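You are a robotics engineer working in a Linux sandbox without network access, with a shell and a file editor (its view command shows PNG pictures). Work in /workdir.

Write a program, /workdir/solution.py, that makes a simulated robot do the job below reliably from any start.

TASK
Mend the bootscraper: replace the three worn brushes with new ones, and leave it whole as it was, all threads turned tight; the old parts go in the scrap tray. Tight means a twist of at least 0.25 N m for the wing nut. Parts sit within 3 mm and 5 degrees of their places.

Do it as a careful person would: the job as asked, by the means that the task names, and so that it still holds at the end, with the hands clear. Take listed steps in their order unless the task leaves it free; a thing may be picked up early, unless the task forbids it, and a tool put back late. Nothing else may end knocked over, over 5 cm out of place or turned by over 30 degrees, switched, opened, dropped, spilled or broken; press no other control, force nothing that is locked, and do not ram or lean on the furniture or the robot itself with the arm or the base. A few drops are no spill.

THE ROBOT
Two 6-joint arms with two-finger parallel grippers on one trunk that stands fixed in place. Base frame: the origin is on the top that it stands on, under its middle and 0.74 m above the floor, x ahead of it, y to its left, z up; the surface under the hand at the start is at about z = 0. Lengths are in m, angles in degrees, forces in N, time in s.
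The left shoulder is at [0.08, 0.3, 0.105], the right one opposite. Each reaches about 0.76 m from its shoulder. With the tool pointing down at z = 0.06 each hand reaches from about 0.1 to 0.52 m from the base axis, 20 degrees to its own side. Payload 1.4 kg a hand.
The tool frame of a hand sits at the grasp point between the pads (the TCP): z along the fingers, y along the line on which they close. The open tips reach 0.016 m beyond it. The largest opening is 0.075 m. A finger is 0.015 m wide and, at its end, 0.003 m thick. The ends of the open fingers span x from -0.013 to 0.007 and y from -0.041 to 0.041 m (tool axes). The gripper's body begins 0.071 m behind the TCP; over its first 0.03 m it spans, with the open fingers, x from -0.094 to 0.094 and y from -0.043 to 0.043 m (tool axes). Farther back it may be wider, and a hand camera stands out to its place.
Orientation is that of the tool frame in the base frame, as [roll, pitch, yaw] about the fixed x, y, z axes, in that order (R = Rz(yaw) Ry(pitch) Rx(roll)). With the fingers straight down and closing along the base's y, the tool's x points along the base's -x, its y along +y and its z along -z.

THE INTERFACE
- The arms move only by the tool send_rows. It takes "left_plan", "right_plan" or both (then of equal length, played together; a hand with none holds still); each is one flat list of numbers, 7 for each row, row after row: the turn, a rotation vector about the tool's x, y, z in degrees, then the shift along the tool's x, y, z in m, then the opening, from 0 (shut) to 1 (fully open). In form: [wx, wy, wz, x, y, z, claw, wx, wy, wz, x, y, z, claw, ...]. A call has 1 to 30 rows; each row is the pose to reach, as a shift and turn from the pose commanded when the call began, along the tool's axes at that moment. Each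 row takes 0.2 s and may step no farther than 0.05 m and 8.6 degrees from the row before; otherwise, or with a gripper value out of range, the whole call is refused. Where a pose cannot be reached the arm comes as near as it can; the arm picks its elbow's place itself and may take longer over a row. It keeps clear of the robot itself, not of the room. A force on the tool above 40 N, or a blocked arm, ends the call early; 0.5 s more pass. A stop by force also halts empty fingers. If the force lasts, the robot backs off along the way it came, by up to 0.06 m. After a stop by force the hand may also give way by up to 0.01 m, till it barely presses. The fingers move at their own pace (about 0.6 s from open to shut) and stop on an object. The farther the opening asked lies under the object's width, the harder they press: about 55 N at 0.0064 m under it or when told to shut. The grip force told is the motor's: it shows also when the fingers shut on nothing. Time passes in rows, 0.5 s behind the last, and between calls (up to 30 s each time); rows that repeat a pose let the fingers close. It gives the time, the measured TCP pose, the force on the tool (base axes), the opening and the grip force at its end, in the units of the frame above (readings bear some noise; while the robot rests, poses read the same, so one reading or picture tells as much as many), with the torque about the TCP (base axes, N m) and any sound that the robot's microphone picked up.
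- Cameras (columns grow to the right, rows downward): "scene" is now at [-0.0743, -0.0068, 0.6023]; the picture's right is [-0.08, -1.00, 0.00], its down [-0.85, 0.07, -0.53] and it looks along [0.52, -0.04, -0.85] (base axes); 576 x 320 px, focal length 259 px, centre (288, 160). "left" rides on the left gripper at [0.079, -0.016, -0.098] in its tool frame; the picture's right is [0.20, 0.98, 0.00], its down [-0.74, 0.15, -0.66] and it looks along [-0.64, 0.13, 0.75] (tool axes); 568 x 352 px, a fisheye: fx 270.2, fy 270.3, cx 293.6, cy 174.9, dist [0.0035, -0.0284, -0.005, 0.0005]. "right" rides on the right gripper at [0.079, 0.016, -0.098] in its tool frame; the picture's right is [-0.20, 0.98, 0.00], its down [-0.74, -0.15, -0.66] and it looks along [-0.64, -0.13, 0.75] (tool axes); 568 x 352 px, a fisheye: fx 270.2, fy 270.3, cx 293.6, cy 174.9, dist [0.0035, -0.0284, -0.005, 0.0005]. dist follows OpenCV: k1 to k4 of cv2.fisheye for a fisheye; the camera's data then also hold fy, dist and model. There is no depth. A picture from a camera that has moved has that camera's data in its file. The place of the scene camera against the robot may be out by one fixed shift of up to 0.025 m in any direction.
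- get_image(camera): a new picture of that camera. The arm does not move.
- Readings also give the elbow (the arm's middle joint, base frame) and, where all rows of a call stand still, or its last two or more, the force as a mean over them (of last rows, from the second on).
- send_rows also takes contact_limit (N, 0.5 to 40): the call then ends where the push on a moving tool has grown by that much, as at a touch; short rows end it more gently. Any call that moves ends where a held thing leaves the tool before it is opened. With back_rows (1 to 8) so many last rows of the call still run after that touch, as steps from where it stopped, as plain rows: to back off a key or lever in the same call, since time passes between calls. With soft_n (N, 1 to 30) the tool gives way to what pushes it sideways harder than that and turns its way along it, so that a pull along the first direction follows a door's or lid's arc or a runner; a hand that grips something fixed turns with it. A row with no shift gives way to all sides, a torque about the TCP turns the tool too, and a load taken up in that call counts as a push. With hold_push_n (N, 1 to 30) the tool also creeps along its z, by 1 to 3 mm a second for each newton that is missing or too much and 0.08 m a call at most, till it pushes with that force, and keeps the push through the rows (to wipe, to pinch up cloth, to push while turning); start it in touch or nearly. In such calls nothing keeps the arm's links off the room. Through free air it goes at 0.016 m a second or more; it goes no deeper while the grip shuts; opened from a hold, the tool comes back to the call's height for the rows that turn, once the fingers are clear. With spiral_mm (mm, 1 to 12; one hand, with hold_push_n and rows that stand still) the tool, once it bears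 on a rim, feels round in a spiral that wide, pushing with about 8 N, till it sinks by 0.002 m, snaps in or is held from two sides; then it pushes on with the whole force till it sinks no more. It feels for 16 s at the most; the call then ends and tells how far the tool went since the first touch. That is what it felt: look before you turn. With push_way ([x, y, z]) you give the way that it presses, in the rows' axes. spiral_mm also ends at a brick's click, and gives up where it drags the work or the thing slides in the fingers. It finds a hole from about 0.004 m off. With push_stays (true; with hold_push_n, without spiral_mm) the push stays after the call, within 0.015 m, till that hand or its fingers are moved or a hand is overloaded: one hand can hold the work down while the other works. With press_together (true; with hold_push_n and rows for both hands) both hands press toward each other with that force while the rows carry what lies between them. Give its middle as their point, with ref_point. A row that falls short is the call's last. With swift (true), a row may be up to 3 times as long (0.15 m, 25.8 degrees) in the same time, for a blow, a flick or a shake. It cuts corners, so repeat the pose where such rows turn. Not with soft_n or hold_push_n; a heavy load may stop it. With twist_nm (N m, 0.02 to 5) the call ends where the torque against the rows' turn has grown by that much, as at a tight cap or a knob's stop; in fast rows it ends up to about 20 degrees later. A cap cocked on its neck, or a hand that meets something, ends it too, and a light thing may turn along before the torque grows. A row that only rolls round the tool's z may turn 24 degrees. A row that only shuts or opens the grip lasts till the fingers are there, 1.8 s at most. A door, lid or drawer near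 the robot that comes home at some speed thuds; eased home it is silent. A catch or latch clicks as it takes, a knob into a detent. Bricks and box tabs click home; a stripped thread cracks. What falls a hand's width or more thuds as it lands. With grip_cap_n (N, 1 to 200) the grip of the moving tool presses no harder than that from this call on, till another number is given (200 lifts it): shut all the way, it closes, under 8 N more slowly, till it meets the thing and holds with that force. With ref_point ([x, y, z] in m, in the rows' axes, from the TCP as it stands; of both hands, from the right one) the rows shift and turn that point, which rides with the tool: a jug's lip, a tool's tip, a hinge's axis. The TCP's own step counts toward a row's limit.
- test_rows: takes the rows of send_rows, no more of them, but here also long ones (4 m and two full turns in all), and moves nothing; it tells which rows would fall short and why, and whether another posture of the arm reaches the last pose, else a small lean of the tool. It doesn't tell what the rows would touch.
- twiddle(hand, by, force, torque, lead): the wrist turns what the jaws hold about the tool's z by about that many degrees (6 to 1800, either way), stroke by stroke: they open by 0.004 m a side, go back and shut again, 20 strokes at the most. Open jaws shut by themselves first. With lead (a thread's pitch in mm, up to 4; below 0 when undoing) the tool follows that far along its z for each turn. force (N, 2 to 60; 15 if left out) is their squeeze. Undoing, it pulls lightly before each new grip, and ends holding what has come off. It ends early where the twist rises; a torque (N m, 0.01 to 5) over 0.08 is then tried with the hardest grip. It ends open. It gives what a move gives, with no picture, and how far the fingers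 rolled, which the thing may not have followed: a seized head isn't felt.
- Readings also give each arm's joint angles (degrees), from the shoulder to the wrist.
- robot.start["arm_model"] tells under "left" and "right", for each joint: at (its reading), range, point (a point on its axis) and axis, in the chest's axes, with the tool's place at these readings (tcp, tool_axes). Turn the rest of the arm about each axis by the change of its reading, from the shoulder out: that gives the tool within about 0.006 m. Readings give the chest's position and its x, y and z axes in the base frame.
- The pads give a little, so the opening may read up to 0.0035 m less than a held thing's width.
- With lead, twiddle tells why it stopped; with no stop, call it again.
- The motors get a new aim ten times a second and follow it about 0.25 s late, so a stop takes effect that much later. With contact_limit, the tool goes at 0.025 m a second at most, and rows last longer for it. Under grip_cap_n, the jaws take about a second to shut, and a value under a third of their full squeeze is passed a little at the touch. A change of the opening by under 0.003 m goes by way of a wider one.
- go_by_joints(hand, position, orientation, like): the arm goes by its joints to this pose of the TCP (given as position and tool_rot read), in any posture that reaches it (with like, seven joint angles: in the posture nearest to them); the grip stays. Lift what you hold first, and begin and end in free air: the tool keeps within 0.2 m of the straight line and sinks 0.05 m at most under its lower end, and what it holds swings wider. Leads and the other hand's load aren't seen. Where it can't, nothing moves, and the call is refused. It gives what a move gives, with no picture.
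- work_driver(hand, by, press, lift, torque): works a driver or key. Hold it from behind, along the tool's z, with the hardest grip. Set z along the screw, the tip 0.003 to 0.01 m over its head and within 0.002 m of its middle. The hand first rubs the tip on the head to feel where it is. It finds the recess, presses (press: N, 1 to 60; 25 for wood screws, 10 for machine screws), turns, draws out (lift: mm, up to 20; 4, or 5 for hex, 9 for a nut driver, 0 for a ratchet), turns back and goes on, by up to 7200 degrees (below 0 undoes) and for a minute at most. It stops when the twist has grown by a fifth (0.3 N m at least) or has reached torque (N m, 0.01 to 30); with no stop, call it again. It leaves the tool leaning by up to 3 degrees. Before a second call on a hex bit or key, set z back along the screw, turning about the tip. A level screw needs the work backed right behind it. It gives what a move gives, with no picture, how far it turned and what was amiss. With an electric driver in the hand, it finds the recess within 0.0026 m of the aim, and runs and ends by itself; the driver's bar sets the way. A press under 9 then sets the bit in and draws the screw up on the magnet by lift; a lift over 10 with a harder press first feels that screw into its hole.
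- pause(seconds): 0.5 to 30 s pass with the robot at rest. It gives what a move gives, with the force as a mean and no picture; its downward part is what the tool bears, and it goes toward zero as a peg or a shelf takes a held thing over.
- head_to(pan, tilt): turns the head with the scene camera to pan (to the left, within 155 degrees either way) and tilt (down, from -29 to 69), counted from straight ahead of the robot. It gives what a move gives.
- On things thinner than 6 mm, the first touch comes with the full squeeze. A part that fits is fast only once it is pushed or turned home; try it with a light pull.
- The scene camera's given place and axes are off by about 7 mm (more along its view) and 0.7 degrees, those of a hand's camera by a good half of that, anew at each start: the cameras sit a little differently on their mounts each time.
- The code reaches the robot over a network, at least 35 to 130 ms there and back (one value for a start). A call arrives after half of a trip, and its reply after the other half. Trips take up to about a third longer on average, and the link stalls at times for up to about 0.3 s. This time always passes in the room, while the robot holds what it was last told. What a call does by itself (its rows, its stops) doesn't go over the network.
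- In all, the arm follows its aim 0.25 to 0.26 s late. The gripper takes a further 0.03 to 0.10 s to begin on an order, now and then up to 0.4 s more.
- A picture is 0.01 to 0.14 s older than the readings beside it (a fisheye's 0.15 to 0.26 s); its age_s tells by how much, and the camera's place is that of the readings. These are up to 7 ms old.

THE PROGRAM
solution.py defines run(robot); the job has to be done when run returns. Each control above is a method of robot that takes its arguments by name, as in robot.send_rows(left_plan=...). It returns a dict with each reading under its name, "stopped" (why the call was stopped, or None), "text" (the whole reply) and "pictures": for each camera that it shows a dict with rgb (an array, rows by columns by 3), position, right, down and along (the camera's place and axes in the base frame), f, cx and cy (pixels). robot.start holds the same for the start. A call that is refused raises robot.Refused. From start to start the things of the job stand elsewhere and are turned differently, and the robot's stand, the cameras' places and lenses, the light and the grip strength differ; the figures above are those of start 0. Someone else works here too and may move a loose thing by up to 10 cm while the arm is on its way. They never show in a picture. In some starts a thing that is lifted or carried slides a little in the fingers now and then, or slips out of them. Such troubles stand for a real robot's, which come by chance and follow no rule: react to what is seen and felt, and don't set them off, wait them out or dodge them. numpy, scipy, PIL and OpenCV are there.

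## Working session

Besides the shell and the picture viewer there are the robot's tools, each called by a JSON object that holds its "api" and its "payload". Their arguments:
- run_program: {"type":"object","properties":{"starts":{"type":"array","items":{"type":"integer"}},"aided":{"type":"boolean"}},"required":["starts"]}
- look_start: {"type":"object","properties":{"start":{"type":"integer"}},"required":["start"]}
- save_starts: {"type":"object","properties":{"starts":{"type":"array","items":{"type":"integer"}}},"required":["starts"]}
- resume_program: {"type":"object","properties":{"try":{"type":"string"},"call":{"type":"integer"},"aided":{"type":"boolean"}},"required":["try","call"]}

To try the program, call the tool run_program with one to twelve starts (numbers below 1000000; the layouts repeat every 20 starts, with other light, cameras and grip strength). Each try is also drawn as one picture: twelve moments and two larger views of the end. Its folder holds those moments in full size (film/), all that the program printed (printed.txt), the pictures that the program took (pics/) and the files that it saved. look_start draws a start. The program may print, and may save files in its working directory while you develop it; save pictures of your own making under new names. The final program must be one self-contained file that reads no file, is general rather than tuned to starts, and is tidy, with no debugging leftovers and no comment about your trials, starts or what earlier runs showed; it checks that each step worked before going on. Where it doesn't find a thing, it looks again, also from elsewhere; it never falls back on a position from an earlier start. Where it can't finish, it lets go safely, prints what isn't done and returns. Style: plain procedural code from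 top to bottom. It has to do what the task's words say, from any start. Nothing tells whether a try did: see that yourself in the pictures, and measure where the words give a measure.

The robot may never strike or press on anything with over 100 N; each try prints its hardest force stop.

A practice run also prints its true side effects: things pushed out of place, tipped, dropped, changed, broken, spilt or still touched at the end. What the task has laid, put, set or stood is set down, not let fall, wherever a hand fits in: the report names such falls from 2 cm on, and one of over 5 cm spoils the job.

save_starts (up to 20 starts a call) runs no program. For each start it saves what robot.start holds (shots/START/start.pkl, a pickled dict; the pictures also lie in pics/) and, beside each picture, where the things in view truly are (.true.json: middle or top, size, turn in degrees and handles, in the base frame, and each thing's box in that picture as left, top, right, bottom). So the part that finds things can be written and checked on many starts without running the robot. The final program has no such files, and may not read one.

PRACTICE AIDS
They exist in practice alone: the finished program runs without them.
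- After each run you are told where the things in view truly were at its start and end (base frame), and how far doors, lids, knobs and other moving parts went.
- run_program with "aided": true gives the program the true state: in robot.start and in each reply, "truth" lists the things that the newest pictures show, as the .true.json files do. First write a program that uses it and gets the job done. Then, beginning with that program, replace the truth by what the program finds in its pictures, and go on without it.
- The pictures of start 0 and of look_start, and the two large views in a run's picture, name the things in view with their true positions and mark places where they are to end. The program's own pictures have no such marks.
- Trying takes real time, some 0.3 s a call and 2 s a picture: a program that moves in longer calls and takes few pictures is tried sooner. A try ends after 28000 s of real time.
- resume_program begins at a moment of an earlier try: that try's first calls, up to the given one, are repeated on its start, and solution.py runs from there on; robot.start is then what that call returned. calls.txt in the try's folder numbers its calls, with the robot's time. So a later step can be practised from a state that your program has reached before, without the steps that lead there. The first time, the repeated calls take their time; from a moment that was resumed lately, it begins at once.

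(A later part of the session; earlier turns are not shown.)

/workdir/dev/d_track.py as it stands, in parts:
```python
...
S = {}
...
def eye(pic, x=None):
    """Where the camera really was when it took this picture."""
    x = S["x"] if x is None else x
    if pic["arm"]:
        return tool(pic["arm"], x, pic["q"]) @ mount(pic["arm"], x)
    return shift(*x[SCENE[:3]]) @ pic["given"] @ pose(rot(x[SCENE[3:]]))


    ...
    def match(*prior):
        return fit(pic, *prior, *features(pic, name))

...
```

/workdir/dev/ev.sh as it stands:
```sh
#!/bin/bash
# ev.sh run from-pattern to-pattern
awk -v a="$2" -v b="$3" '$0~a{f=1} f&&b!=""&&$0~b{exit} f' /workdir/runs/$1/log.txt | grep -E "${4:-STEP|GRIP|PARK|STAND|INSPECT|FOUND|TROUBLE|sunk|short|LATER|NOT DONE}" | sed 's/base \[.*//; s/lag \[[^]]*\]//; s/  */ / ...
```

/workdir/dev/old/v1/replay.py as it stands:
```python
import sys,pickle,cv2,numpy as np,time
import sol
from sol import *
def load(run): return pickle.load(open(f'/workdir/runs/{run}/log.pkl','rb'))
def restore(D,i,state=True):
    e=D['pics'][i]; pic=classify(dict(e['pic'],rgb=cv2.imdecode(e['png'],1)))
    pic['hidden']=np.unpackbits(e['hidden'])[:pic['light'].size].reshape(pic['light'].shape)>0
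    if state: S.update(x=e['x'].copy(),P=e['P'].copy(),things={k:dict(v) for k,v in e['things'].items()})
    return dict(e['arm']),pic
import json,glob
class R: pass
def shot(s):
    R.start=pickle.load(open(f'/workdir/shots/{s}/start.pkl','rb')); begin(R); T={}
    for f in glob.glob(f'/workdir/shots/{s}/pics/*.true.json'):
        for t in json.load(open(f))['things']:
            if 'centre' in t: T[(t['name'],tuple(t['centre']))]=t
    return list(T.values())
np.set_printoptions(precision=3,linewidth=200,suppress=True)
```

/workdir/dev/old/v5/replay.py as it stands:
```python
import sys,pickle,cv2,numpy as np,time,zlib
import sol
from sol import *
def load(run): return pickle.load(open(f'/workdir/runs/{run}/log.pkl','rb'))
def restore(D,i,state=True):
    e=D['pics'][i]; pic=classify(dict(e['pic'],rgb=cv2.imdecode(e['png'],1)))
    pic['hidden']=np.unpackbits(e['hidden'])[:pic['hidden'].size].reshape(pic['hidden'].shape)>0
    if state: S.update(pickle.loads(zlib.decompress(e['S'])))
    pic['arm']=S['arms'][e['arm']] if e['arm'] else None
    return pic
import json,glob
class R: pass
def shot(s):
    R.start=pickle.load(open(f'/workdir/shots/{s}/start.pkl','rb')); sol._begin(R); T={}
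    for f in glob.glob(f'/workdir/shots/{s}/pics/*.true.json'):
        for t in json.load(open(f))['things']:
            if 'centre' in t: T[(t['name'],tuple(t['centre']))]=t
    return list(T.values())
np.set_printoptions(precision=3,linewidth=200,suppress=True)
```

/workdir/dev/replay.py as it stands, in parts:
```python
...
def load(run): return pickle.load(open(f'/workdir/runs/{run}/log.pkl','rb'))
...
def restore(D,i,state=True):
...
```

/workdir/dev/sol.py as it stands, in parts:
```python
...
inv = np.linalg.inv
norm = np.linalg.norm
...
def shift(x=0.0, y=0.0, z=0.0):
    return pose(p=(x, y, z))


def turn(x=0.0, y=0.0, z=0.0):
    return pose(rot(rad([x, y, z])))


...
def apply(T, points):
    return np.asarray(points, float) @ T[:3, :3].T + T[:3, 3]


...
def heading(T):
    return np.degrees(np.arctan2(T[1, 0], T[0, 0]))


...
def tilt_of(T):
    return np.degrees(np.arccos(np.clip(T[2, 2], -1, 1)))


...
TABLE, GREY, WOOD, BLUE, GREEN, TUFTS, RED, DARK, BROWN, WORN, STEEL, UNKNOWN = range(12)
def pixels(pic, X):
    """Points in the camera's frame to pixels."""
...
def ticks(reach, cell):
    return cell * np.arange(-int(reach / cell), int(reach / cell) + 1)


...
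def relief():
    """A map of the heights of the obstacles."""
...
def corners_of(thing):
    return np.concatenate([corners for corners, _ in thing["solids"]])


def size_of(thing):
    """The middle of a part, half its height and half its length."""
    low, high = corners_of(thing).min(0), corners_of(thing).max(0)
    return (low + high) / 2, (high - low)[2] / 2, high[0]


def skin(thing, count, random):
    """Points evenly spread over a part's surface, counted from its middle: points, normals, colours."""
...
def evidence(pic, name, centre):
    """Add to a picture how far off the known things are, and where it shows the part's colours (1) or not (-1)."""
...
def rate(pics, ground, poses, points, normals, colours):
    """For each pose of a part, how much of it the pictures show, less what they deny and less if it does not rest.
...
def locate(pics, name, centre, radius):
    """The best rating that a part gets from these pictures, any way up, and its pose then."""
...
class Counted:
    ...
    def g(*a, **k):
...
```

View /workdir/pics/m.png

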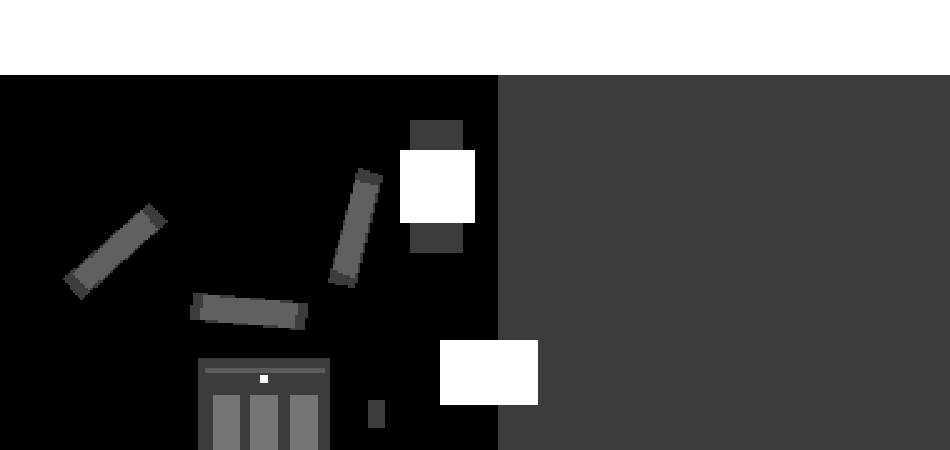

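```bash
cd /workdir/dev; ./ev.sh 019_start99 "STEP 2" "" | cut -c1-150 | head -70; cat f_search.py
```

```text
STEP 2 call 19 take_off_nut ('right',) cpu 8
 PARK right wing nut [ 260. -600.] room 0.02
 short -0.1
STEP 3 call 96 bring ('right side brush',) cpu 15
GRIP right side brush right [ 0.004 -0.016 0.046] lean 15 0
 PARK right side brush [ 140. -560.] room 0.02
 short -0.5
STEP 4 call 117 take_off_nut ('left',) cpu 19
 PARK left wing nut [ 160. -120.] room 0.02
 short -4.8
STEP 5 call 194 bring ('left side brush',) cpu 28
GRIP left side brush right [-0.004 -0.016 0.046] lean 15 0
 PARK left side brush [ 20. -560.] room 0.02
 short -3.9
STEP 6 call 215 bring ('worn brush 1', 'tray') cpu 31
GRIP worn brush 1 right [-0.003 0. 0.02 ] lean 10 0
TROUBLE worn brush 1 slipped out of fingers
 INSPECT worn brush 1 [ 248. -264. 19.] 3 rating 0.58 [ 269. -169. 39.] yaw 79 tilt 20
 INSPECT worn brush 1 [ 269. -169. 39.] 3 rating 0.69 [ 271. -169. 33.] yaw 80 tilt 17
 FOUND worn brush 1 rating 0.69 host None askew True tilt 17
GRIP askew worn brush 1 right tool tilt 17 on part 0 opening 64 rise 0 0
STAND UP worn brush 1 roll 0 tool tilt 1 [119. -61. 35.] room 10
 INSPECT worn brush 1 [120. -61. 19.] 2 rating 0.67 [117. -68. 22.] yaw 47 tilt 11
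 FOUND worn brush 1 rating 0.67 host None askew False tilt 11
GRIP worn brush 1 right [-0.003 0. 0.02 ] lean 10 0
 sunk 31.6 short -0.3
STEP 7 call 297 bring ('worn brush 2', 'tray') cpu 48
GRIP worn brush 2 right [-0.003 0. 0.02 ] lean 10 0
 sunk 32.5 short -1.0
STEP 8 call 320 bring ('worn brush 3', 'tray') cpu 51
GRIP worn brush 3 right [-0.003 0. 0.02 ] lean 10 0
 sunk 27.4 short 3.2
STEP 9 call 342 bring ('new brush 3', 'base') cpu 54
GRIP new brush 3 left [0.017 0. 0.02 ] lean 10 0
 PARK new brush 3 [200. 80.] room 0.02
 short -0.1
GRIP new brush 3 right [-0.003 0. 0.02 ] lean 10 0
 short 0.9
STEP 10 call 388 bring ('new brush 2', 'base') cpu 61
GRIP new brush 2 left [-0.04 0. 0.02] lean 20 0
TROUBLE new brush 2 has shifted in fingers
STAND UP new brush 2 roll 0 tool tilt 20 [300. 261. 31.] room 74
 INSPECT new brush 2 [299. 221. 19.] 3 rating 0.55 [301. 227. 18.] yaw 91 tilt 1
 FOUND new brush 2 rating 0.55 host None askew False tilt 1
GRIP new brush 2 left [ 0.025 -0. 0.02 ] lean 20 0
 short 2.1
STEP 11 call 451 bring ('new brush 1', 'base') cpu 75
GRIP new brush 1 left [-0.041 0. 0.019] lean 30 0
 short 0.8
STEP 12 call 476 bring ('left side brush', 'base') cpu 79
GRIP left side brush right [-0.004 -0.016 0.046] lean 15 0
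 sunk -1.3 sunk -2.1 sunk -2.1 sunk -1.9 sunk -2.0 sunk -1.6 sunk -1.2 sunk -1.3 sunk -2.0 sunk -1.1 sunk -0.9 sunk -1.1 sunk -1.5 short 83.3
TROUBLE left side brush did not go down into its place
 sunk 13.0 short 2.0
STEP 13 call 554 put_on_nut ('left',) cpu 90
GRIP left wing nut right [-0.003 0. 0.02 ] lean 10 0
 sunk 4.2 short -0.7
STEP 14 call 658 bring ('right side brush', 'base') cpu 102
GRIP right side brush right [ 0.004 -0.016 0.046] lean 15 0
TROUBLE right side brush was not at its place
 INSPECT right side brush [ 153. -556. 32.] 3 rating 0.57 [ 144. -601. 27.] yaw 89 tilt 59
 INSPECT right side brush [ 144. -601. 27.] 3 rating 0.76 [ 147. -602. 26.] yaw 90 tilt 55
 FOUND right side brush rating 0.76 host None askew True tilt 55
GRIP askew right side brush right tool tilt 35 on part 90 opening 75 rise 0 0
TROUBLE fingers did not close on right side brush
 INSPECT right side brush [ 147. -602. 32.] 3 rating 0.73 [ 158. -603. 28.] yaw 88 tilt 55
 FOUND right side brush rating 0.73 host None askew True tilt 55
GRIP askew right side brush right tool tilt 20 on part 90 opening 75 rise 0 15
TROUBLE fingers did not close on right side brush
 INSPECT right side brush [ 158. -603. 32.] 3 rating 0.61 [ 197. -607. 28.] yaw -99 tilt 72


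# ---------------------------------------------------------------- searching for a part that fell

LOOKALIKES = {WOOD: (WOOD, WORN, UNKNOWN), BROWN: (WOOD, WORN, UNKNOWN), GREEN: (GREEN,), DARK: (DARK, WORN, UNKNOWN),
              STEEL: (DARK, UNKNOWN)}


def corners_of(thing):
    return np.concatenate([corners for corners, _ in thing["solids"]])


def size_of(thing):
    """The middle of a part, half its height and half its length."""
    low, high = corners_of(thing).min(0), corners_of(thing).max(0)
    return (low + high) / 2, (high - low)[2] / 2, high[0]


def skin(thing, count, random):
    """Points evenly spread over a part's surface, counted from its middle: points, normals, colours."""
    hulls, samples = [ConvexHull(corners) for corners, _ in thing["solids"]], []
    for hull, (corners, colour) in zip(hulls, thing["solids"]):
        faces = corners[hull.simplices]
        areas = np.cumsum(norm(np.cross(faces[:, 1] - faces[:, 0], faces[:, 2] - faces[:, 0]), axis=1) / 2)
        chosen = np.searchsorted(areas, np.arange(0, hull.area * 0.999, sum(h.area for h in hulls) / count))
        points = (random.dirichlet([1, 1, 1], len(chosen))[:, :, None] * faces[chosen]).sum(1)
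        normals = hull.equations[chosen, :3]
        outside = np.all([(np.c_[points + 1e-4 * normals, np.ones(len(points))] @ h.equations.T).max(1) > 0 for h in hulls], 0)
        bore = (colour == STEEL) & (norm(points[:, :2], axis=1) < 0.0042)
        samples.append(np.c_[points, normals, np.full(len(points), colour)][outside & ~bore])
    points, normals, colours = np.split(np.concatenate(samples).astype(np.float32), [3, 6], 1)
    return points - size_of(thing)[0].astype(np.float32), normals, colours[:, 0].astype(int)


def evidence(pic, name, centre):
    """Add to a picture how far off the known things are, and where it shows the part's colours (1) or not (-1)."""
    height, width = pic["hidden"].shape
    uv = np.stack(np.meshgrid(np.arange(0.5, width, 2), np.arange(0.5, height, 2)), -1).reshape(-1, 2)
    scene = [(inv(eye(pic)) @ T, boxes) for T, boxes in [*obstacles(), (place("base"), LEAFLET)]]
    depth, expected = (v.reshape(height // 2, -1).repeat(2, 0).repeat(2, 1) for v in cast(scene, rays(pic, uv)))
    distance = norm(eye(pic)[:3, 3] - centre)
    gains = np.zeros((UNKNOWN, height, width), np.float32)
    for _, colour in S["things"][name]["solids"]:
        shown, alike = pic["maps"][colour], np.isin(expected, LOOKALIKES[colour]).astype(np.uint8)
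        if colour == STEEL:
            shown = cv2.morphologyEx(shown, cv2.MORPH_TOPHAT, np.ones([int(0.022 * pic["f"] / distance)] * 2))
            shown *= 1 - cv2.dilate(pic["maps"][BLUE], np.ones((7, 7)))
        gains[colour] = (shown * (2 - cv2.dilate(alike, np.ones((5, 5)))) - 1) * ~pic["hidden"]
    gains[:, [0, -1]] = gains[:, :, [0, -1]] = 0
    return dict(pic, camera=eye(pic), depth=depth, gains=gains, distance=distance)


def look_up(pic, X):
    """The rows and columns of points in the camera's frame, and whether nothing known hides them."""
    u, v = np.clip(pixels(pic, X.reshape(-1, 3)) + 0.5, 0, np.array(pic["depth"].shape[::-1]) - 1).astype(int).T
    v, u = v.reshape(X.shape[:-1]), u.reshape(X.shape[:-1])
    return v, u, pic["depth"][v, u] > norm(X, axis=-1) - 0.006


def hunches(pics, name, centre, radius):
    """Points on the table and the things where the pictures show most of a part's colours: values, points."""
    thing = S["things"][name]
    half, colours = size_of(thing)[1], [colour for _, colour in thing["solids"] if colour != DARK]
    x, y = np.meshgrid(centre[0] + ticks(radius, half / 6), centre[1] + ticks(radius, half / 6))
    points = np.stack([x, y, 0 * x], -1)
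    ground = relief()[tuple(np.moveaxis(cells(points), -1, 0)[::-1])]
    points[..., 2] = ground + half
    shown, count = 0, 0.3
    for pic in pics:
        v, u, seen = look_up(pic, apply(inv(pic["camera"]), points))
        gain = pic["gains"][colours].max(0)[v, u] * seen
        shown, count = shown + gain.clip(0, 1), count + np.abs(gain)
    values = cv2.GaussianBlur((shown / count) ** 2, (0, 0), 3)
    ok = (ground < 0.11) & (x > -0.04) & (x < 0.65)
    return values[ok], points[ok]


def rate(pics, ground, poses, points, normals, colours):
    """For each pose of a part, how much of it the pictures show, less what they deny and less if it does not rest.

    Steel shows where it mirrors the sky."""
    total = 0
    for pic in pics:
        T = (inv(pic["camera"]) @ poses).astype(np.float32)
        X, outward = spread(T, points), normals @ T[:, :3, :3].transpose(0, 2, 1)
        distance = norm(X, axis=2)
        facing = np.maximum(-(X * outward).sum(2) / distance, 0)
        up = pic["camera"][2, :3].astype(np.float32)
        shows = (colours != STEEL) | (X @ up / distance + 2 * facing * (outward @ up) > 0)
        v, u, seen = look_up(pic, X)
        total += (pic["gains"][colours, v, u] * seen * shows * facing * (pic["distance"] / distance) ** 2).mean(1)
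    X = spread(poses, points)
    x, y = np.moveaxis(cells(X), -1, 0)
    sunk, raised = -X[..., 2].min(1), poses[:, 2, 3] - ground[y, x].max(1) - points[:, 2].max()
    return 4 * total / len(pics) - 20 * np.maximum(sunk - 0.002, 0) - 15 * np.maximum(raised - 0.003, 0)


def locate(pics, name, centre, radius):
    """The best rating that a part gets from these pictures, any way up, and its pose then."""
    thing, random, ground = S["things"][name], np.random.default_rng(0), relief()
    (middle, half, length), pics = size_of(thing), [evidence(pic, name, centre) for pic in pics]
    values, points = hunches(pics, name, centre, radius)
    count, odds = 6000, values ** 3 + 1e-12
    angles = np.c_[random.uniform(0, 360, count), random.normal(0, 10, count), random.uniform(0, 360, count)]
    poses = np.tile(np.eye(4), (count, 1, 1))
    poses[:, :3, :3] = Rotation.from_euler("xyz", angles, degrees=True).as_matrix()
    poses[:, :3, 3] = points[random.choice(len(points), count, p=odds / odds.sum())]
    poses = poses[np.argsort(-rate(pics, ground, poses, *skin(thing, 150, random)))]
    for kept, samples, scale in [(60, 200, 1)] * 4 + [(30, 300, 0.5)] * 4 + [(10, 800, 0.25)] * 4 + [(3, 2500, 0.1)] * 5:
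        steps = random.normal(0, scale, (kept, 30, 6)) * [0.2 * length, half / 2, half / 2, 0.5, 0.5 * half / length, 0.5 * half / length]
        steps *= random.random((kept, 30, 6)) < 0.5
        steps[:, :4] = np.outer([0, 1, 2, 3], [0, 0, 0, np.pi / 2, 0, 0])
        steps[:, 4:6] = [0, 0, 0, 0, np.pi, 0], [0, 0, 0, 0, 0, np.pi]
        tried = np.array([[T @ nudge(step) for step in row] for T, row in zip(poses, steps)])
        ratings = rate(pics, ground, tried.reshape(-1, 4, 4), *skin(thing, samples, random)).reshape(kept, -1)
        poses = tried[range(kept), ratings.argmax(1)][np.argsort(-ratings.max(1))]
    return ratings.max(), poses[0] @ shift(*-middle)


def close_ups(centre, length):
    """Pictures from several sides of a part that lies at centre."""
    sky, points, pics = skyline(), hand_points(OPEN), []
    for arm in sorted(S["arms"].values(), key=lambda arm: reach(arm, shift(*centre))):
        for aside in (-50, 0, 50) if len(pics) < 2 else ():
            facing = shift(*centre) @ turn(z=bearing(arm, shift(*centre)) + aside)
            for lean in 5, 15, 25, 35, -10:
                T = facing @ turn(y=-lean) @ down(-0.3 * length, 0, 0.03 + length)
                T = shift(z=np.clip(lack_of_height(sky, [T], points)[0], 0, 0.1)) @ T
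                if can_look(arm, T, sky, points) and within_reach(arm, [T]) and allowed(arm, [T]):
                    travel(arm, T, OPEN)
                    pics.append(photo(arm))
                    see(pics[-1], "base", 0.7)
                    break
    return pics


def inspect(name, centre):
    """Look closely at a place, and again if the part shows off to one side. Returns its rating and pose."""
    (middle, _, length), found = size_of(S["things"][name]), (0.0, None)
    for _ in range(2):
        pics = close_ups(centre, length)
        found = locate(pics, name, centre, 0.08 + length) if pics else found
        log("  INSPECT", name, (1000 * centre).round(), len(pics), "rating %.2f" % found[0], *([(1000 * apply(found[1], middle)).round(), "yaw %.0f tilt %.0f" % (heading(found[1]), tilt_of(found[1]))] if pics else []))  #D
        if found[0] < 0.08 or norm(apply(found[1], middle) - centre) < 0.02 + length / 4:
            break
        centre = apply(found[1], middle)
    return found


def guesses(name):
    """Ever more places where a lost part may lie, beginning under the place where it last was."""
    middle, half, _ = size_of(S["things"][name])
    was = apply(place(name), middle)
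    was[2] = min(relief()[tuple(cells(was)[::-1])], SIDE_TOP) + half
    tried = [was]
    yield was
    for pic in views(was[:2]):
        values, points = hunches([evidence(pic, name, was)], name, was, 0.45)
        values /= 1 + (norm(points - was, axis=1) / 0.3) ** 2
        for least in 0.06, 0.2:
            values *= np.min([norm((points - other)[:, :2], axis=1) for other in tried], 0) > 0.05
            log("  hunch %.2f" % values.max(), (1000 * points[values.argmax()]).round())  #D
            if values.max() > least:
                tried.append(points[values.argmax()])
                yield tried[-1]


def seat_at(thing, T):
    """The seat on the base that a part found at T is in, or None."""
    middle = size_of(thing)[0]
    for seat in ways_round(thing, SEATS[thing["kind"]]):
        there = place("base") @ seat
        if (norm(apply(T, middle) - apply(there, middle)) < 0.01 and T[:3, 0] @ there[:3, 0] > 0.995
                and (tilt_of(T) < 25 or thing["kind"] == "worn brush")):
            return seat
    return None


def search(name):
    """Find a lost part, and note whether it is back in a seat, stands on the table or lies askew."""
    thing, rating, T = S["things"][name], 0.0, None
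    for centre in guesses(name):
        rating, T = max((rating, T), inspect(name, centre), key=lambda found: found[0])
        if rating > min(0.15 + 0.05 * thing["misses"], 0.35) or rating > 0.15 and seat_at(thing, T) is not None:
            break
    if rating < 0.12:
        raise Missing("the %s is nowhere to be seen" % name)
    if thing["kind"] == "worn brush":
        middle = shift(*size_of(thing)[0])
        T = min((T @ middle @ turn(x=roll) @ inv(middle) for roll in (0, 90, 180, 270)), key=tilt_of)
    if thing["kind"] == "nut" and abs(T[2, 0]) < 0.5 < abs(T[2, 1]):
        T = T @ turn(z=-np.degrees(np.arctan(T[2, 0] / T[2, 1])))
    middle, half, _ = size_of(thing)
    stands = abs(apply(T, middle)[2] - half) < 0.008 and tilt_of(T) < 25 and thing["misses"] < 3
    level = shift(*apply(T, middle)[:2]) @ turn(z=heading(T)) @ shift(*-middle[:2])
    put(name, level if stands else T, 0.002, 2)
    thing.update(lost=False, askew=not stands)
    if seat_at(thing, T) is not None:
        thing.update(host="base", seat=seat_at(thing, T), askew=False)
    log("  FOUND", name, "rating %.2f" % rating, "host", thing["host"], "askew", thing["askew"], "tilt %.0f" % tilt_of(T))  #D
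    note_truth(name)  #D
```

```bash
cd /workdir/dev; awk '/STEP 14/{f=1} f' ../runs/019_start99/log.txt | sed 's/lag \[[^]]*\]//; s/  */ /g' | grep -vE "^ off|TEST|travel" | head -42 | cut -c1-190; grep -n "TRUE right side" ../runs/019_start99/log.txt | head -8 | cut -c1-130; tail -5 ../runs/019_start99/log.txt | cut -c1-200
```

```text
STEP 14 call 658 bring ('right side brush', 'base') cpu 102
GRIP right side brush right [ 0.004 -0.016 0.046] lean 15 0
 lookouts 3 [('0.9', array([-40., -0., 80.]), 0), ('1.1', array([-80., -0., 80.]), 0)]
t965 c662 r [ 153.7 -511.7 126.2] yaw -90.3 z [-0. 9.9] F [ 0.1 3.1 -2.3] Mz 0.0 gap 74.9 0.1 
PHOTO 86 right
 spots []
 spots []
t970 c666 r [ 154.2 -473.6 127. ] yaw -90.1 z [-0. 9.8] F [-0.4 -2.5 0.4] Mz 0.05 gap 74.9 0.1 
PHOTO 87 right
 spots []
 spots []
TROUBLE the right side brush was not at its place
t973 c669 r [ 154.3 -473.4 126.9] yaw -90.1 z [-0. 9.8] F [ 0.2 -1.2 1. ] Mz 0.04 gap 74.9 0.2 {'grip_cap_n': 200} 
t974 c670 r [ 154.9 -473.3 152.6] yaw -90.0 z [-0. 9.8] F [-1.5 1. -1.9] Mz 0.05 gap 74.9 0.0 
t977 c673 r [ 172.7 -525.1 148.8] yaw -120.1 z [-2.4 -4.9] F [-0.9 -1.2 -0.1] Mz 0.08 gap 74.9 0.1 
PHOTO 88 right
 see base
 fit 0.00 surprise 0.0 [-0. 0. 0.] [-0. -0. -0.]
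 fit 0.00 surprise 0.0 [-0. 0. 0.] [-0. -0. -0.]
t980 c677 r [ 141.3 -521.1 147. ] yaw -70.2 z [ 1.6 -4.6] F [ 1.1 0.4 -0.3] Mz 0.02 gap 74.9 0.1 
PHOTO 89 right
 see base
 fit 0.00 surprise 0.0 [0. 0. 0.] [ 0. 0. -0.]
 fit 0.00 surprise 0.0 [0. 0. 0.] [ 0. 0. -0.]
t984 c681 r [ 119.8 -545.1 146.8] yaw -20.0 z [ 4.7 -1.7] F [-0.1 2.9 -1.3] Mz -0.03 gap 74.9 0.0 
PHOTO 90 right
 see base
 fit 0.87 surprise 0.3 [-0.2 -1.9 -1.1] [-0.2 -0. 0.1]
 INSPECT right side brush [ 153. -556. 32.] 3 rating 0.57 [ 144. -601. 27.] yaw 89 tilt 59
t993 c685 r [ 165.5 -569.7 140.7] yaw -124.0 z [-2.7 -3.8] F [-1.3 2.1 -1.6] Mz -0.02 gap 74.9 0.2 
PHOTO 91 right
 see base
 fit 0.00 surprise 0.0 [-0. 0. 0.] [ 0. -0. 0.]
 fit 0.00 surprise 0.0 [-0. 0. 0.] [ 0. -0. 0.]
t996 c689 r [ 133.4 -562. 141.3] yaw -74.3 z [ 1.2 -3.8] F [ 0.5 1.4 -1.9] Mz -0.03 gap 74.9 0.1 
PHOTO 92 right
 see base
 fit 0.00 surprise 0.0 [0. 0. 0.] [-0. -0. -0.]
 fit 0.00 surprise 0.0 [0. 0. 0.] [-0. -0. -0.]
t1000 c693 r [ 111.6 -585.7 140.4] yaw -24.4 z [ 4.4 -1.6] F [ 0.2 -1.8 -0.5] Mz -0.05 gap 74.9 0.1 
PHOTO 93 right
 see base
205:      TRUE right side brush [ 335. -193.   54.] -90.0 0 est-true [-0.8 -1.8  0. ] 89.8 base [0.335, -0.108] -90.0 est-true [-0
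209:      TRUE right side brush [ 335. -193.   54.] -90.0 0 est-true [-0.8 -1.7  0. ] 89.7 base [0.335, -0.108] -90.0 est-true [-0
214:      TRUE right side brush [ 336. -193.  145.] -90.0 0 est-true [-0.5 -1.1 -0.2] 89.6 base [0.335, -0.108] -90.0 est-true [-0
221:      TRUE right side brush [ 148. -558.   50.] -180.0 2 est-true [ 6.3 -2.4 -0.3] -90.0
224:      TRUE right side brush [ 148. -555.   32.] -180.0 2 est-true [ 5.9 -1.6 -0.6] 90.0
229:      TRUE right side brush [ 146. -555.   32.] -180.0 0 est-true [ 7.4 -0.9 -0. ] 90.0
232:      TRUE right side brush [ 146. -555.   32.] -180.0 0 est-true [ 7.4 -0.9 -0. ] 90.0
1401:      TRUE right side brush [ 135. -604.   28.] -180.0 90 est-true [11.8  2.3 -2.2] -89.6
t1456 c1030 r [ 155.3 -570.4  143. ] yaw -89.9 z [ -0.1 -14.6] lag [-0.4 -0.8  0.7 -0.6 -0.3 -0.5] F [-1.   3.  -3.2] Mz 0.03 gap 69.9 0.0   
    off [-0.7  0.1  0.1] [-0.1  0.2  0. ]
NOT DONE the right side brush could not be brought to its place
 travel cost 0.49 top 150 lack 0 rows 8
t1458 c1031 r [ 199.5 -439.2  150.6] yaw -45.2 z [ 0.1 -0.1] lag [-0.4  0.2  0.7 -0.6  0.4  0.6] F [-1.1  0.7 -1.1] Mz -0.07 gap 69.9 0.0   
```

```bash
cd /workdir/dev; python3 view.py 019_start99 3 0.7 86 87 88 89 90 92 raw; python3 - <<'E'
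from replay import *
D=load('019_start99')
last=None
for m in D['moves']:
    ts=[t for t in m['truth'] or [] if t['name'].startswith('black') and t['centre'][1]<-.4]
    cur=[(t['name'][-6:],[round(1000*v) for v in t['centre']],t['tilt']) for t in ts]
    if cur!=last and m['t']>330: print(round(m['t']),m['name'],(1000*m['tool'][:3,3]).round(),m['load'],cur)
    last=cur
    if m['t']>1010: break
E
```

```text
349 right [   5. -557.   59.] left side brush [(' brush', [-1, -559, 51], 1), (' brush', [146, -555, 32], 0)]
351 right [   7. -551.   40.] left side brush [(' brush', [0, -554, 32], 0), (' brush', [146, -555, 32], 0)]
362 right [ 272. -156.  109.] None [(' brush', [0, -554, 32], 0), (' brush', [72, -605, 32], 0)]
714 right [   6. -557.   44.] None [(' brush', [0, -554, 32], 0), (' brush', [73, -605, 32], 0)]
715 right [   6. -556.   43.] None [(' brush', [1, -554, 32], 0), (' brush', [73, -605, 32], 0)]
716 right [   5. -558.   56.] left side brush [(' brush', [1, -555, 44], 0), (' brush', [73, -605, 32], 0)]
723 right [290. -90. 180.] left side brush [(' brush', [135, -604, 28], 90)]
```

View /workdir/pics/m.png

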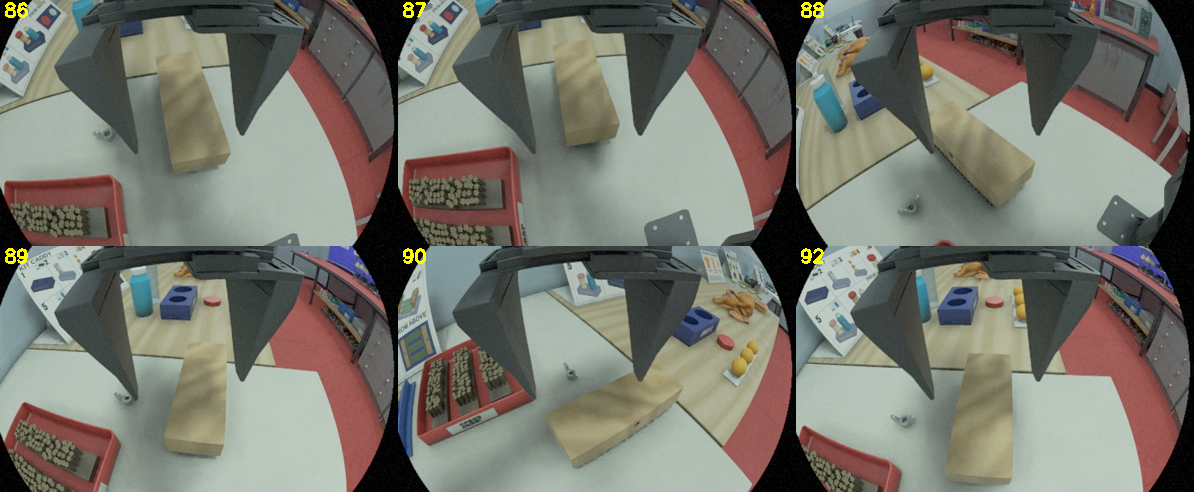

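```bash
cd /workdir/dev; cat > /tmp/t.py <<'E'
from replay import *
D=load('019_start99'); name='right side brush'
for idx in [(88,89,90),(91,92,93),(94,95,96)]:
    pics=[restore(D,i) for i in idx]
    for p in pics: p['arm']=S['arms']['right']
    thing=S['things'][name]; middle=size_of(thing)[0]
    t=[t for t in D['pics'][idx[-1]]['truth'] if t['name'].startswith('black') and t['centre'][1]<-.4][0]; print(t['centre'],t['yaw'],t['tilt'])
    c=np.array(t['centre'])
    r,T=locate(pics,name,c,.17); print('locate',r,apply(T,middle),heading(T),tilt_of(T))
    ev=[evidence(p,name,c) for p in pics]; g=relief(); sk=skin(thing,2500,np.random.default_rng(0))
    for roll in 0,30,50,70,90,110,180,-90:
        R=turn(z=90)@turn(x=roll); z=-apply(R,corners_of(thing)-middle)[:,2].min()
        P=np.array([shift(c[0]+dx,c[1]+dy,z)@turn(z=a)@R for dx in ticks(.024,.003) for dy in ticks(.012,.004) for a in (-2,0,2)])
        q=rate(ev,g,P,*sk); print(roll,q.max().round(3),(1000*(P[q.argmax()][:3,3]-c)).round())
    if idx[0]==91:
        ims=[]
        for p,e in zip(pics,ev):
            a=p['rgb'][:,:,::-1].copy(); gi=np.stack([e['gains'][DARK],e['gains'][WOOD]*0,e['gains'][WOOD]],-1); gi=(gi.clip(0,1)*255).astype(np.uint8)
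            for TT,col in (T,(0,255,0)),(shift(*c+[.006,0,0])@turn(z=90)@turn(x=90)@shift(*-middle),(255,255,255)):
                for cs,_ in thing['solids']:
                    uv=pixels(p,apply(inv(eye(p))@TT,np.concatenate([t_*cs[:,None]+(1-t_)*cs for t_ in (0,.25,.5)]).reshape(-1,3))); cv2.polylines(gi,[cv2.convexHull(uv.astype(np.int32))],True,col,1)
            ims.append(np.vstack([a[::-1,::-1],gi[::-1,::-1]]))
        cv2.imwrite('../pics/m.png',cv2.resize(np.hstack(ims),None,fx=.8,fy=.8))
E
PYTHONPATH=.:$PYTHONPATH python3 /tmp/t.py
```

```text
[0.135, -0.604, 0.028] -180.0 90
locate 0.6884877365221139 [ 0.145 -0.603  0.026] 89.95254931734065 57.10413510676667
0 0.411 [21.  0.  4.]
30 0.546 [12.  0.  4.]
50 0.67 [12.  0. -1.]
70 0.649 [9. 4. 1.]
90 0.599 [ 6.  0. -0.]
110 0.445 [0. 4. 9.]
180 0.231 [-6. -4.  4.]
-90 -0.182 [  6. -12.   0.]
[0.135, -0.604, 0.028] -180.0 90
locate 0.7623883178172092 [ 0.147 -0.602  0.026] 91.01462501328284 55.33874153218811
0 0.432 [24.  0.  4.]
30 0.605 [12.  0.  4.]
50 0.748 [12.  4. -1.]
70 0.707 [9. 4. 1.]
90 0.655 [ 6.  4. -0.]
110 0.496 [3. 4. 9.]
180 0.274 [-6.  0.  4.]
-90 -0.205 [  6. -12.   0.]
[0.149, -0.603, 0.028] 178.0 90
locate 0.759654741616164 [ 0.158 -0.601  0.027] 89.11648296308356 55.6563415119576
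0 0.465 [21.  0.  4.]
30 0.658 [12.  0.  4.]
50 0.757 [12.  0. -1.]
70 0.701 [6. 0. 1.]
90 0.658 [ 3.  0. -0.]
110 0.523 [ 0. -4.  9.]
180 0.283 [-9.  0.  4.]
-90 -0.221 [  6. -12.   0.]
```

View /workdir/pics/m.png

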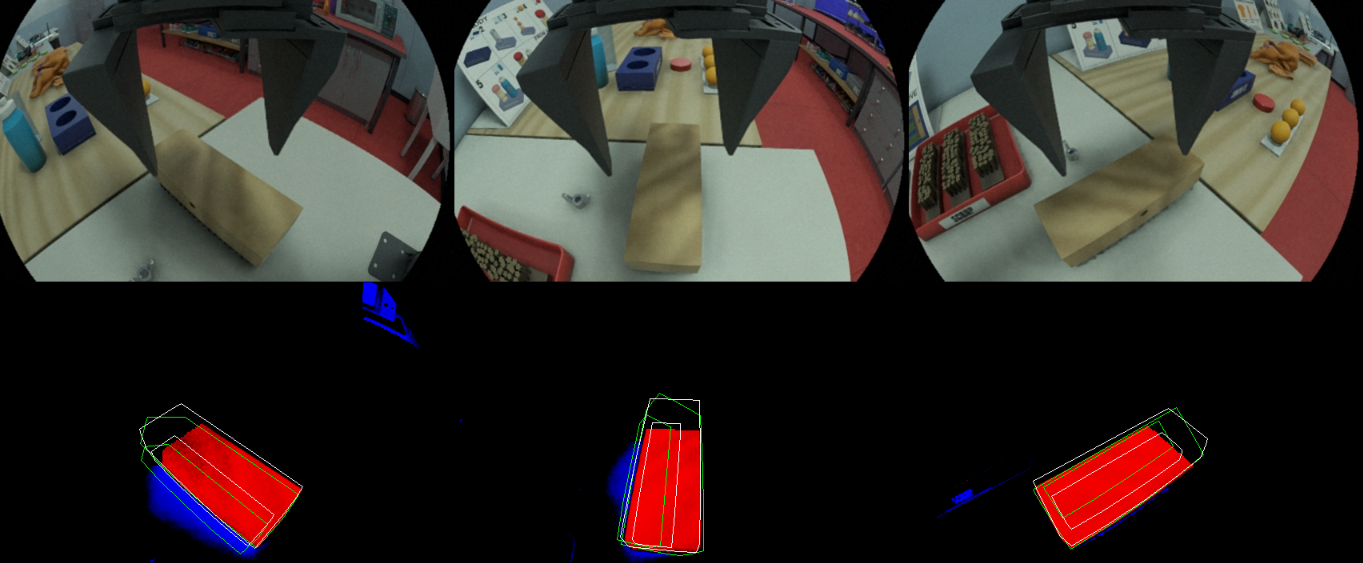

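```bash
cd /workdir/dev; cat t_insp.py; grep -n "def classify" -A32 b_vision.py
```

```text
from replay import *
import re,sol
old=sol.rate
def rate2(pics,poses,points,normals,colours):
    P=spread(poses,points); x,y=np.moveaxis(cells(P),-1,0)
    return old(pics,poses,points,normals,colours)-W*np.maximum((poses@[*size_of(th)[0],1])[:,2]-G[0][y,x].max(1)-size_of(th)[1]-0.003,0)
G=[None]; n=0
for r in sorted(glob.glob('../runs/'+sys.argv[1])):
    try: D=load(r.split('/')[-1])
    except Exception: continue
    ph=[]
    for l in D['lines']:
        if l.startswith('PHOTO'): ph.append(int(l.split()[1]))
        m=re.match(r'  INSPECT (.*?) \[([^\]]*)\] (\d) rating (\S+)',l)
        if m and int(m.group(3)) and float(m.group(4))>.15:
            n+=1
            if n%2!=int(sys.argv[2]): continue
            name=m.group(1); c=np.array(m.group(2).split(),float)/1000; idx=ph[-int(m.group(3)):]
            pics=[restore(D,i) for i in idx]
            for p in pics: p['arm']=S['arms'][p['arm']['name']]
            th=S['things'][name]; key={"new": "green", "wor": "worn"}.get(name[:3], "wing" if "nut" in name else "black")
            tr=[t for t in (D['pics'][idx[-1]]['truth'] or [])+(D['pics'][min(idx[-1]+1,len(D['pics'])-1)]['truth'] or []) if t['name'].startswith(key)]
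            if not tr: continue
            out=[]; G[0]=relief()
            for W in (15,):
                rt,T=locate(pics,name,c,.08+size_of(th)[2]); cc=apply(T,size_of(th)[0]); t=min(tr,key=lambda t:norm(cc-t['centre']))
                out.append('r%.2f e%-14s y%4.0f t%4.0f'%(rt,(1000*(cc-t['centre'])).round().astype(int),wrap(heading(T)-t['yaw'],180),tilt_of(T)))
            print(r[-11:].replace('start',''),key,len(idx),'z%3.0f t%3.0f |'%(1000*t['centre'][2],t['tilt']),' | '.join(out),flush=True)
30:def classify(pic):
31-    """Add soft colour maps to a picture, balanced so that the table is grey."""
32-    img = cv2.GaussianBlur(pic["rgb"].astype(np.float32), (0, 0), 0.7)
33-    logs = np.log(img + 6)
34-    a, b, light = logs[..., 0] - logs[..., 1], logs[..., 2] - logs[..., 1], img.mean(2)
35-    bright = light > np.percentile(light, 65)
36-    grey = bright & (np.abs(a + 0.1) < 0.2) & (np.abs(b + 0.04) < 0.12)
37-    grey = grey if grey.sum() > 500 else bright
38-    counts, a_bins, b_bins = np.histogram2d(a[grey], b[grey], bins=(70, 60), range=((-0.35, 0.35), (-0.3, 0.3)))
39-    i, j = np.unravel_index(cv2.GaussianBlur(counts, (0, 0), 2).argmax(), counts.shape)
40-    a, b, light = a - a_bins[i] - 0.005, b - b_bins[j] - 0.005, light / np.median(light[grey])
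41-    tan, off_tan = 0.45 * a - 0.89 * b, 0.89 * a + 0.45 * b
42-    maps = {WOOD: expit((tan - 0.17) / 0.035) * expit((0.3 - off_tan) / 0.05) * expit((off_tan + 0.22) / 0.05),
43-            BLUE: expit((b - 0.27) / 0.05) * expit(-(a + 0.03) / 0.05),
44-            GREEN: expit((-a - 0.4) / 0.07) * expit((-b - 0.1) / 0.07),
45-            RED: expit((a - 0.5) / 0.07) * expit((b + 0.25) / 0.05)}
46-    plain = np.prod([1 - m for m in maps.values()], 0)
47-    maps[DARK] = plain * expit((0.58 - light) / 0.06)
48-    maps[TABLE] = plain - maps[DARK]
49-    maps[GREY] = expit((0.085 - np.hypot(a, b)) / 0.01)
50-    maps[BROWN] = expit((tan - 0.075) / 0.018) * (1 - maps[RED]) * (1 - maps[GREEN])
51-    maps[WORN] = np.maximum(maps[BROWN], plain * expit((0.45 - light) / 0.05))
52-    a, b = (cv2.GaussianBlur(v, (0, 0), 0.8) for v in (a, b))
53-    unusual = np.hypot(*(v - cv2.medianBlur(np.uint8(np.clip(250 * v + 128, 0, 255)), 61) / 250 + 0.51 for v in (a, b)))
54-    maps[STEEL] = (expit((unusual - 0.03) / 0.006) * expit((0.15 - np.hypot(a, b - 0.08)) / 0.015)
55-                   * expit((b - 0.5 * a + 0.02) / 0.015) * expit((light - 0.3) / 0.03))
56-    maps[TUFTS] = np.log(maps[GREEN] * img[..., 1] + 20)
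57-    pic.update(img=img, hidden=np.zeros(light.shape, bool), maps={k: m.astype(np.float32) for k, m in maps.items()})
58-    return pic
59-
60-
61-def sample(image, uv):
62-    uv = uv.astype(np.float32)
```

```bash
cd /workdir/dev; cat > t_insp2.py <<'E'
from replay import *
import re,sol
old=sol.evidence
def ev2(pic,name,centre):
    e=old(pic,name,centre); g=e['gains']
    if MODE==1: g[DARK]=np.minimum(g[DARK],.3)
    if MODE==2: g[DARK]=np.minimum(g[DARK],0)
    if MODE==3: g[DARK]=np.where(g[DARK]>0,g[DARK]*pic['maps'][WORN]**2,g[DARK])
    return e
sol.evidence=ev2; n=0
for r in sorted(glob.glob('../runs/01[2-9]*')):
    try: D=load(r.split('/')[-1])
    except Exception: continue
    ph=[]; cnt=0
    for l in D['lines']:
        if l.startswith('PHOTO'): ph.append(int(l.split()[1]))
        m=re.match(r'  INSPECT (.*?) \[([^\]]*)\] (\d) rating (\S+)',l)
        if m and int(m.group(3)) and float(m.group(4))>.15 and 'side' in m.group(1):
            cnt+=1
            if cnt>4: continue
            n+=1
            if n%2!=int(sys.argv[1]): continue
            name=m.group(1); c=np.array(m.group(2).split(),float)/1000; idx=ph[-int(m.group(3)):]
            try:
                pics=[restore(D,i) for i in idx]
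                for p in pics: p['arm']=S['arms'][p['arm']['name']]
                th=S['things'][name]; key="black"
                tr=[t for t in (D['pics'][idx[-1]]['truth'] or [])+(D['pics'][min(idx[-1]+1,len(D['pics'])-1)]['truth'] or []) if t['name'].startswith(key)]
                if not tr: continue
                out=[]
                for MODE in range(4):
                    rt,T=locate(pics,name,c,.08+size_of(th)[2]); cc=apply(T,size_of(th)[0]); t=min(tr,key=lambda t:norm(cc-t['centre']))
                    out.append('r%.2f e%2.0f t%4.0f'%(rt,1000*norm(cc-t['centre']),tilt_of(T)))
                print(r[-11:].replace('start',''),len(idx),'z%3.0f t%3.0f |'%(1000*t['centre'][2],t['tilt']),' | '.join(out),flush=True)
            except Exception as e: print(r[-11:],'err',repr(e)[:50])
E
(OMP_NUM_THREADS=1 timeout 560 python3 t_insp2.py 0 > /tmp/a.txt 2>&1 & OMP_NUM_THREADS=1 timeout 560 python3 t_insp2.py 1 > /tmp/b.txt 2>&1; wait); sort /tmp/a.txt /tmp/b.txt; nproc
```

```text
017_47 3 z 54 t  0 | r0.19 e 5 t   5 | r0.19 e 6 t   5 | r0.19 e 6 t   4 | r0.19 e 6 t   5
017_47 3 z 54 t  0 | r0.20 e 3 t   4 | r0.19 e 4 t   5 | r0.19 e 3 t   4 | r0.20 e 3 t   4
017_47 3 z 54 t  0 | r0.21 e 2 t   3 | r0.20 e 2 t   4 | r0.20 e 2 t   2 | r0.21 e 3 t   5
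017_47 3 z 54 t  0 | r0.21 e 4 t   4 | r0.21 e 3 t   4 | r0.20 e 4 t   3 | r0.21 e 4 t   2
017_48 3 z 54 t  0 | r0.22 e 4 t   4 | r0.18 e 6 t   4 | r0.17 e 8 t   4 | r0.22 e 4 t   1
017_48 3 z 54 t  0 | r0.23 e 5 t   3 | r0.19 e 7 t   4 | r0.17 e 9 t   5 | r0.23 e 5 t   2
017_48 3 z 54 t  0 | r0.23 e 5 t   4 | r0.19 e 5 t   3 | r0.17 e 6 t   3 | r0.23 e 6 t   4
017_48 3 z 54 t  0 | r0.32 e 4 t   3 | r0.25 e 5 t   4 | r0.22 e 3 t   4 | r0.31 e 3 t   4
018_66 3 z 32 t  0 | r0.52 e 6 t   8 | r0.40 e 3 t   2 | r0.33 e 4 t   2 | r0.51 e 3 t   0
018_66 3 z 32 t  0 | r0.73 e 4 t   1 | r0.60 e 3 t   2 | r0.54 e 3 t   0 | r0.71 e 3 t   2
019_81 3 z 54 t  0 | r0.41 e 6 t   4 | r0.21 e 7 t   4 | r0.09 e 8 t  23 | r0.40 e 8 t   3
019_81 3 z 54 t  0 | r0.41 e 6 t   5 | r0.19 e 6 t  15 | r0.10 e 9 t  18 | r0.39 e 5 t   4
019_95 3 z 54 t  0 | r0.28 e 5 t   2 | r0.14 e 3 t   9 | r0.05 e 6 t 168 | r0.26 e 4 t   4
019_99 3 z 28 t 90 | r0.57 e10 t  59 | r0.55 e 9 t  61 | r0.54 e 8 t  64 | r0.55 e10 t  61
019_99 3 z 28 t 90 | r0.61 e 3 t  75 | r0.58 e 2 t  82 | r0.58 e 8 t  48 | r0.59 e 3 t  84
019_99 3 z 28 t 90 | r0.74 e 9 t  54 | r0.70 e 9 t  55 | r0.69 e 9 t  58 | r0.71 e 8 t  57
019_99 3 z 28 t 90 | r0.76 e 5 t  59 | r0.72 e 3 t  54 | r0.71 e 4 t  56 | r0.75 e 5 t  57
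2
```

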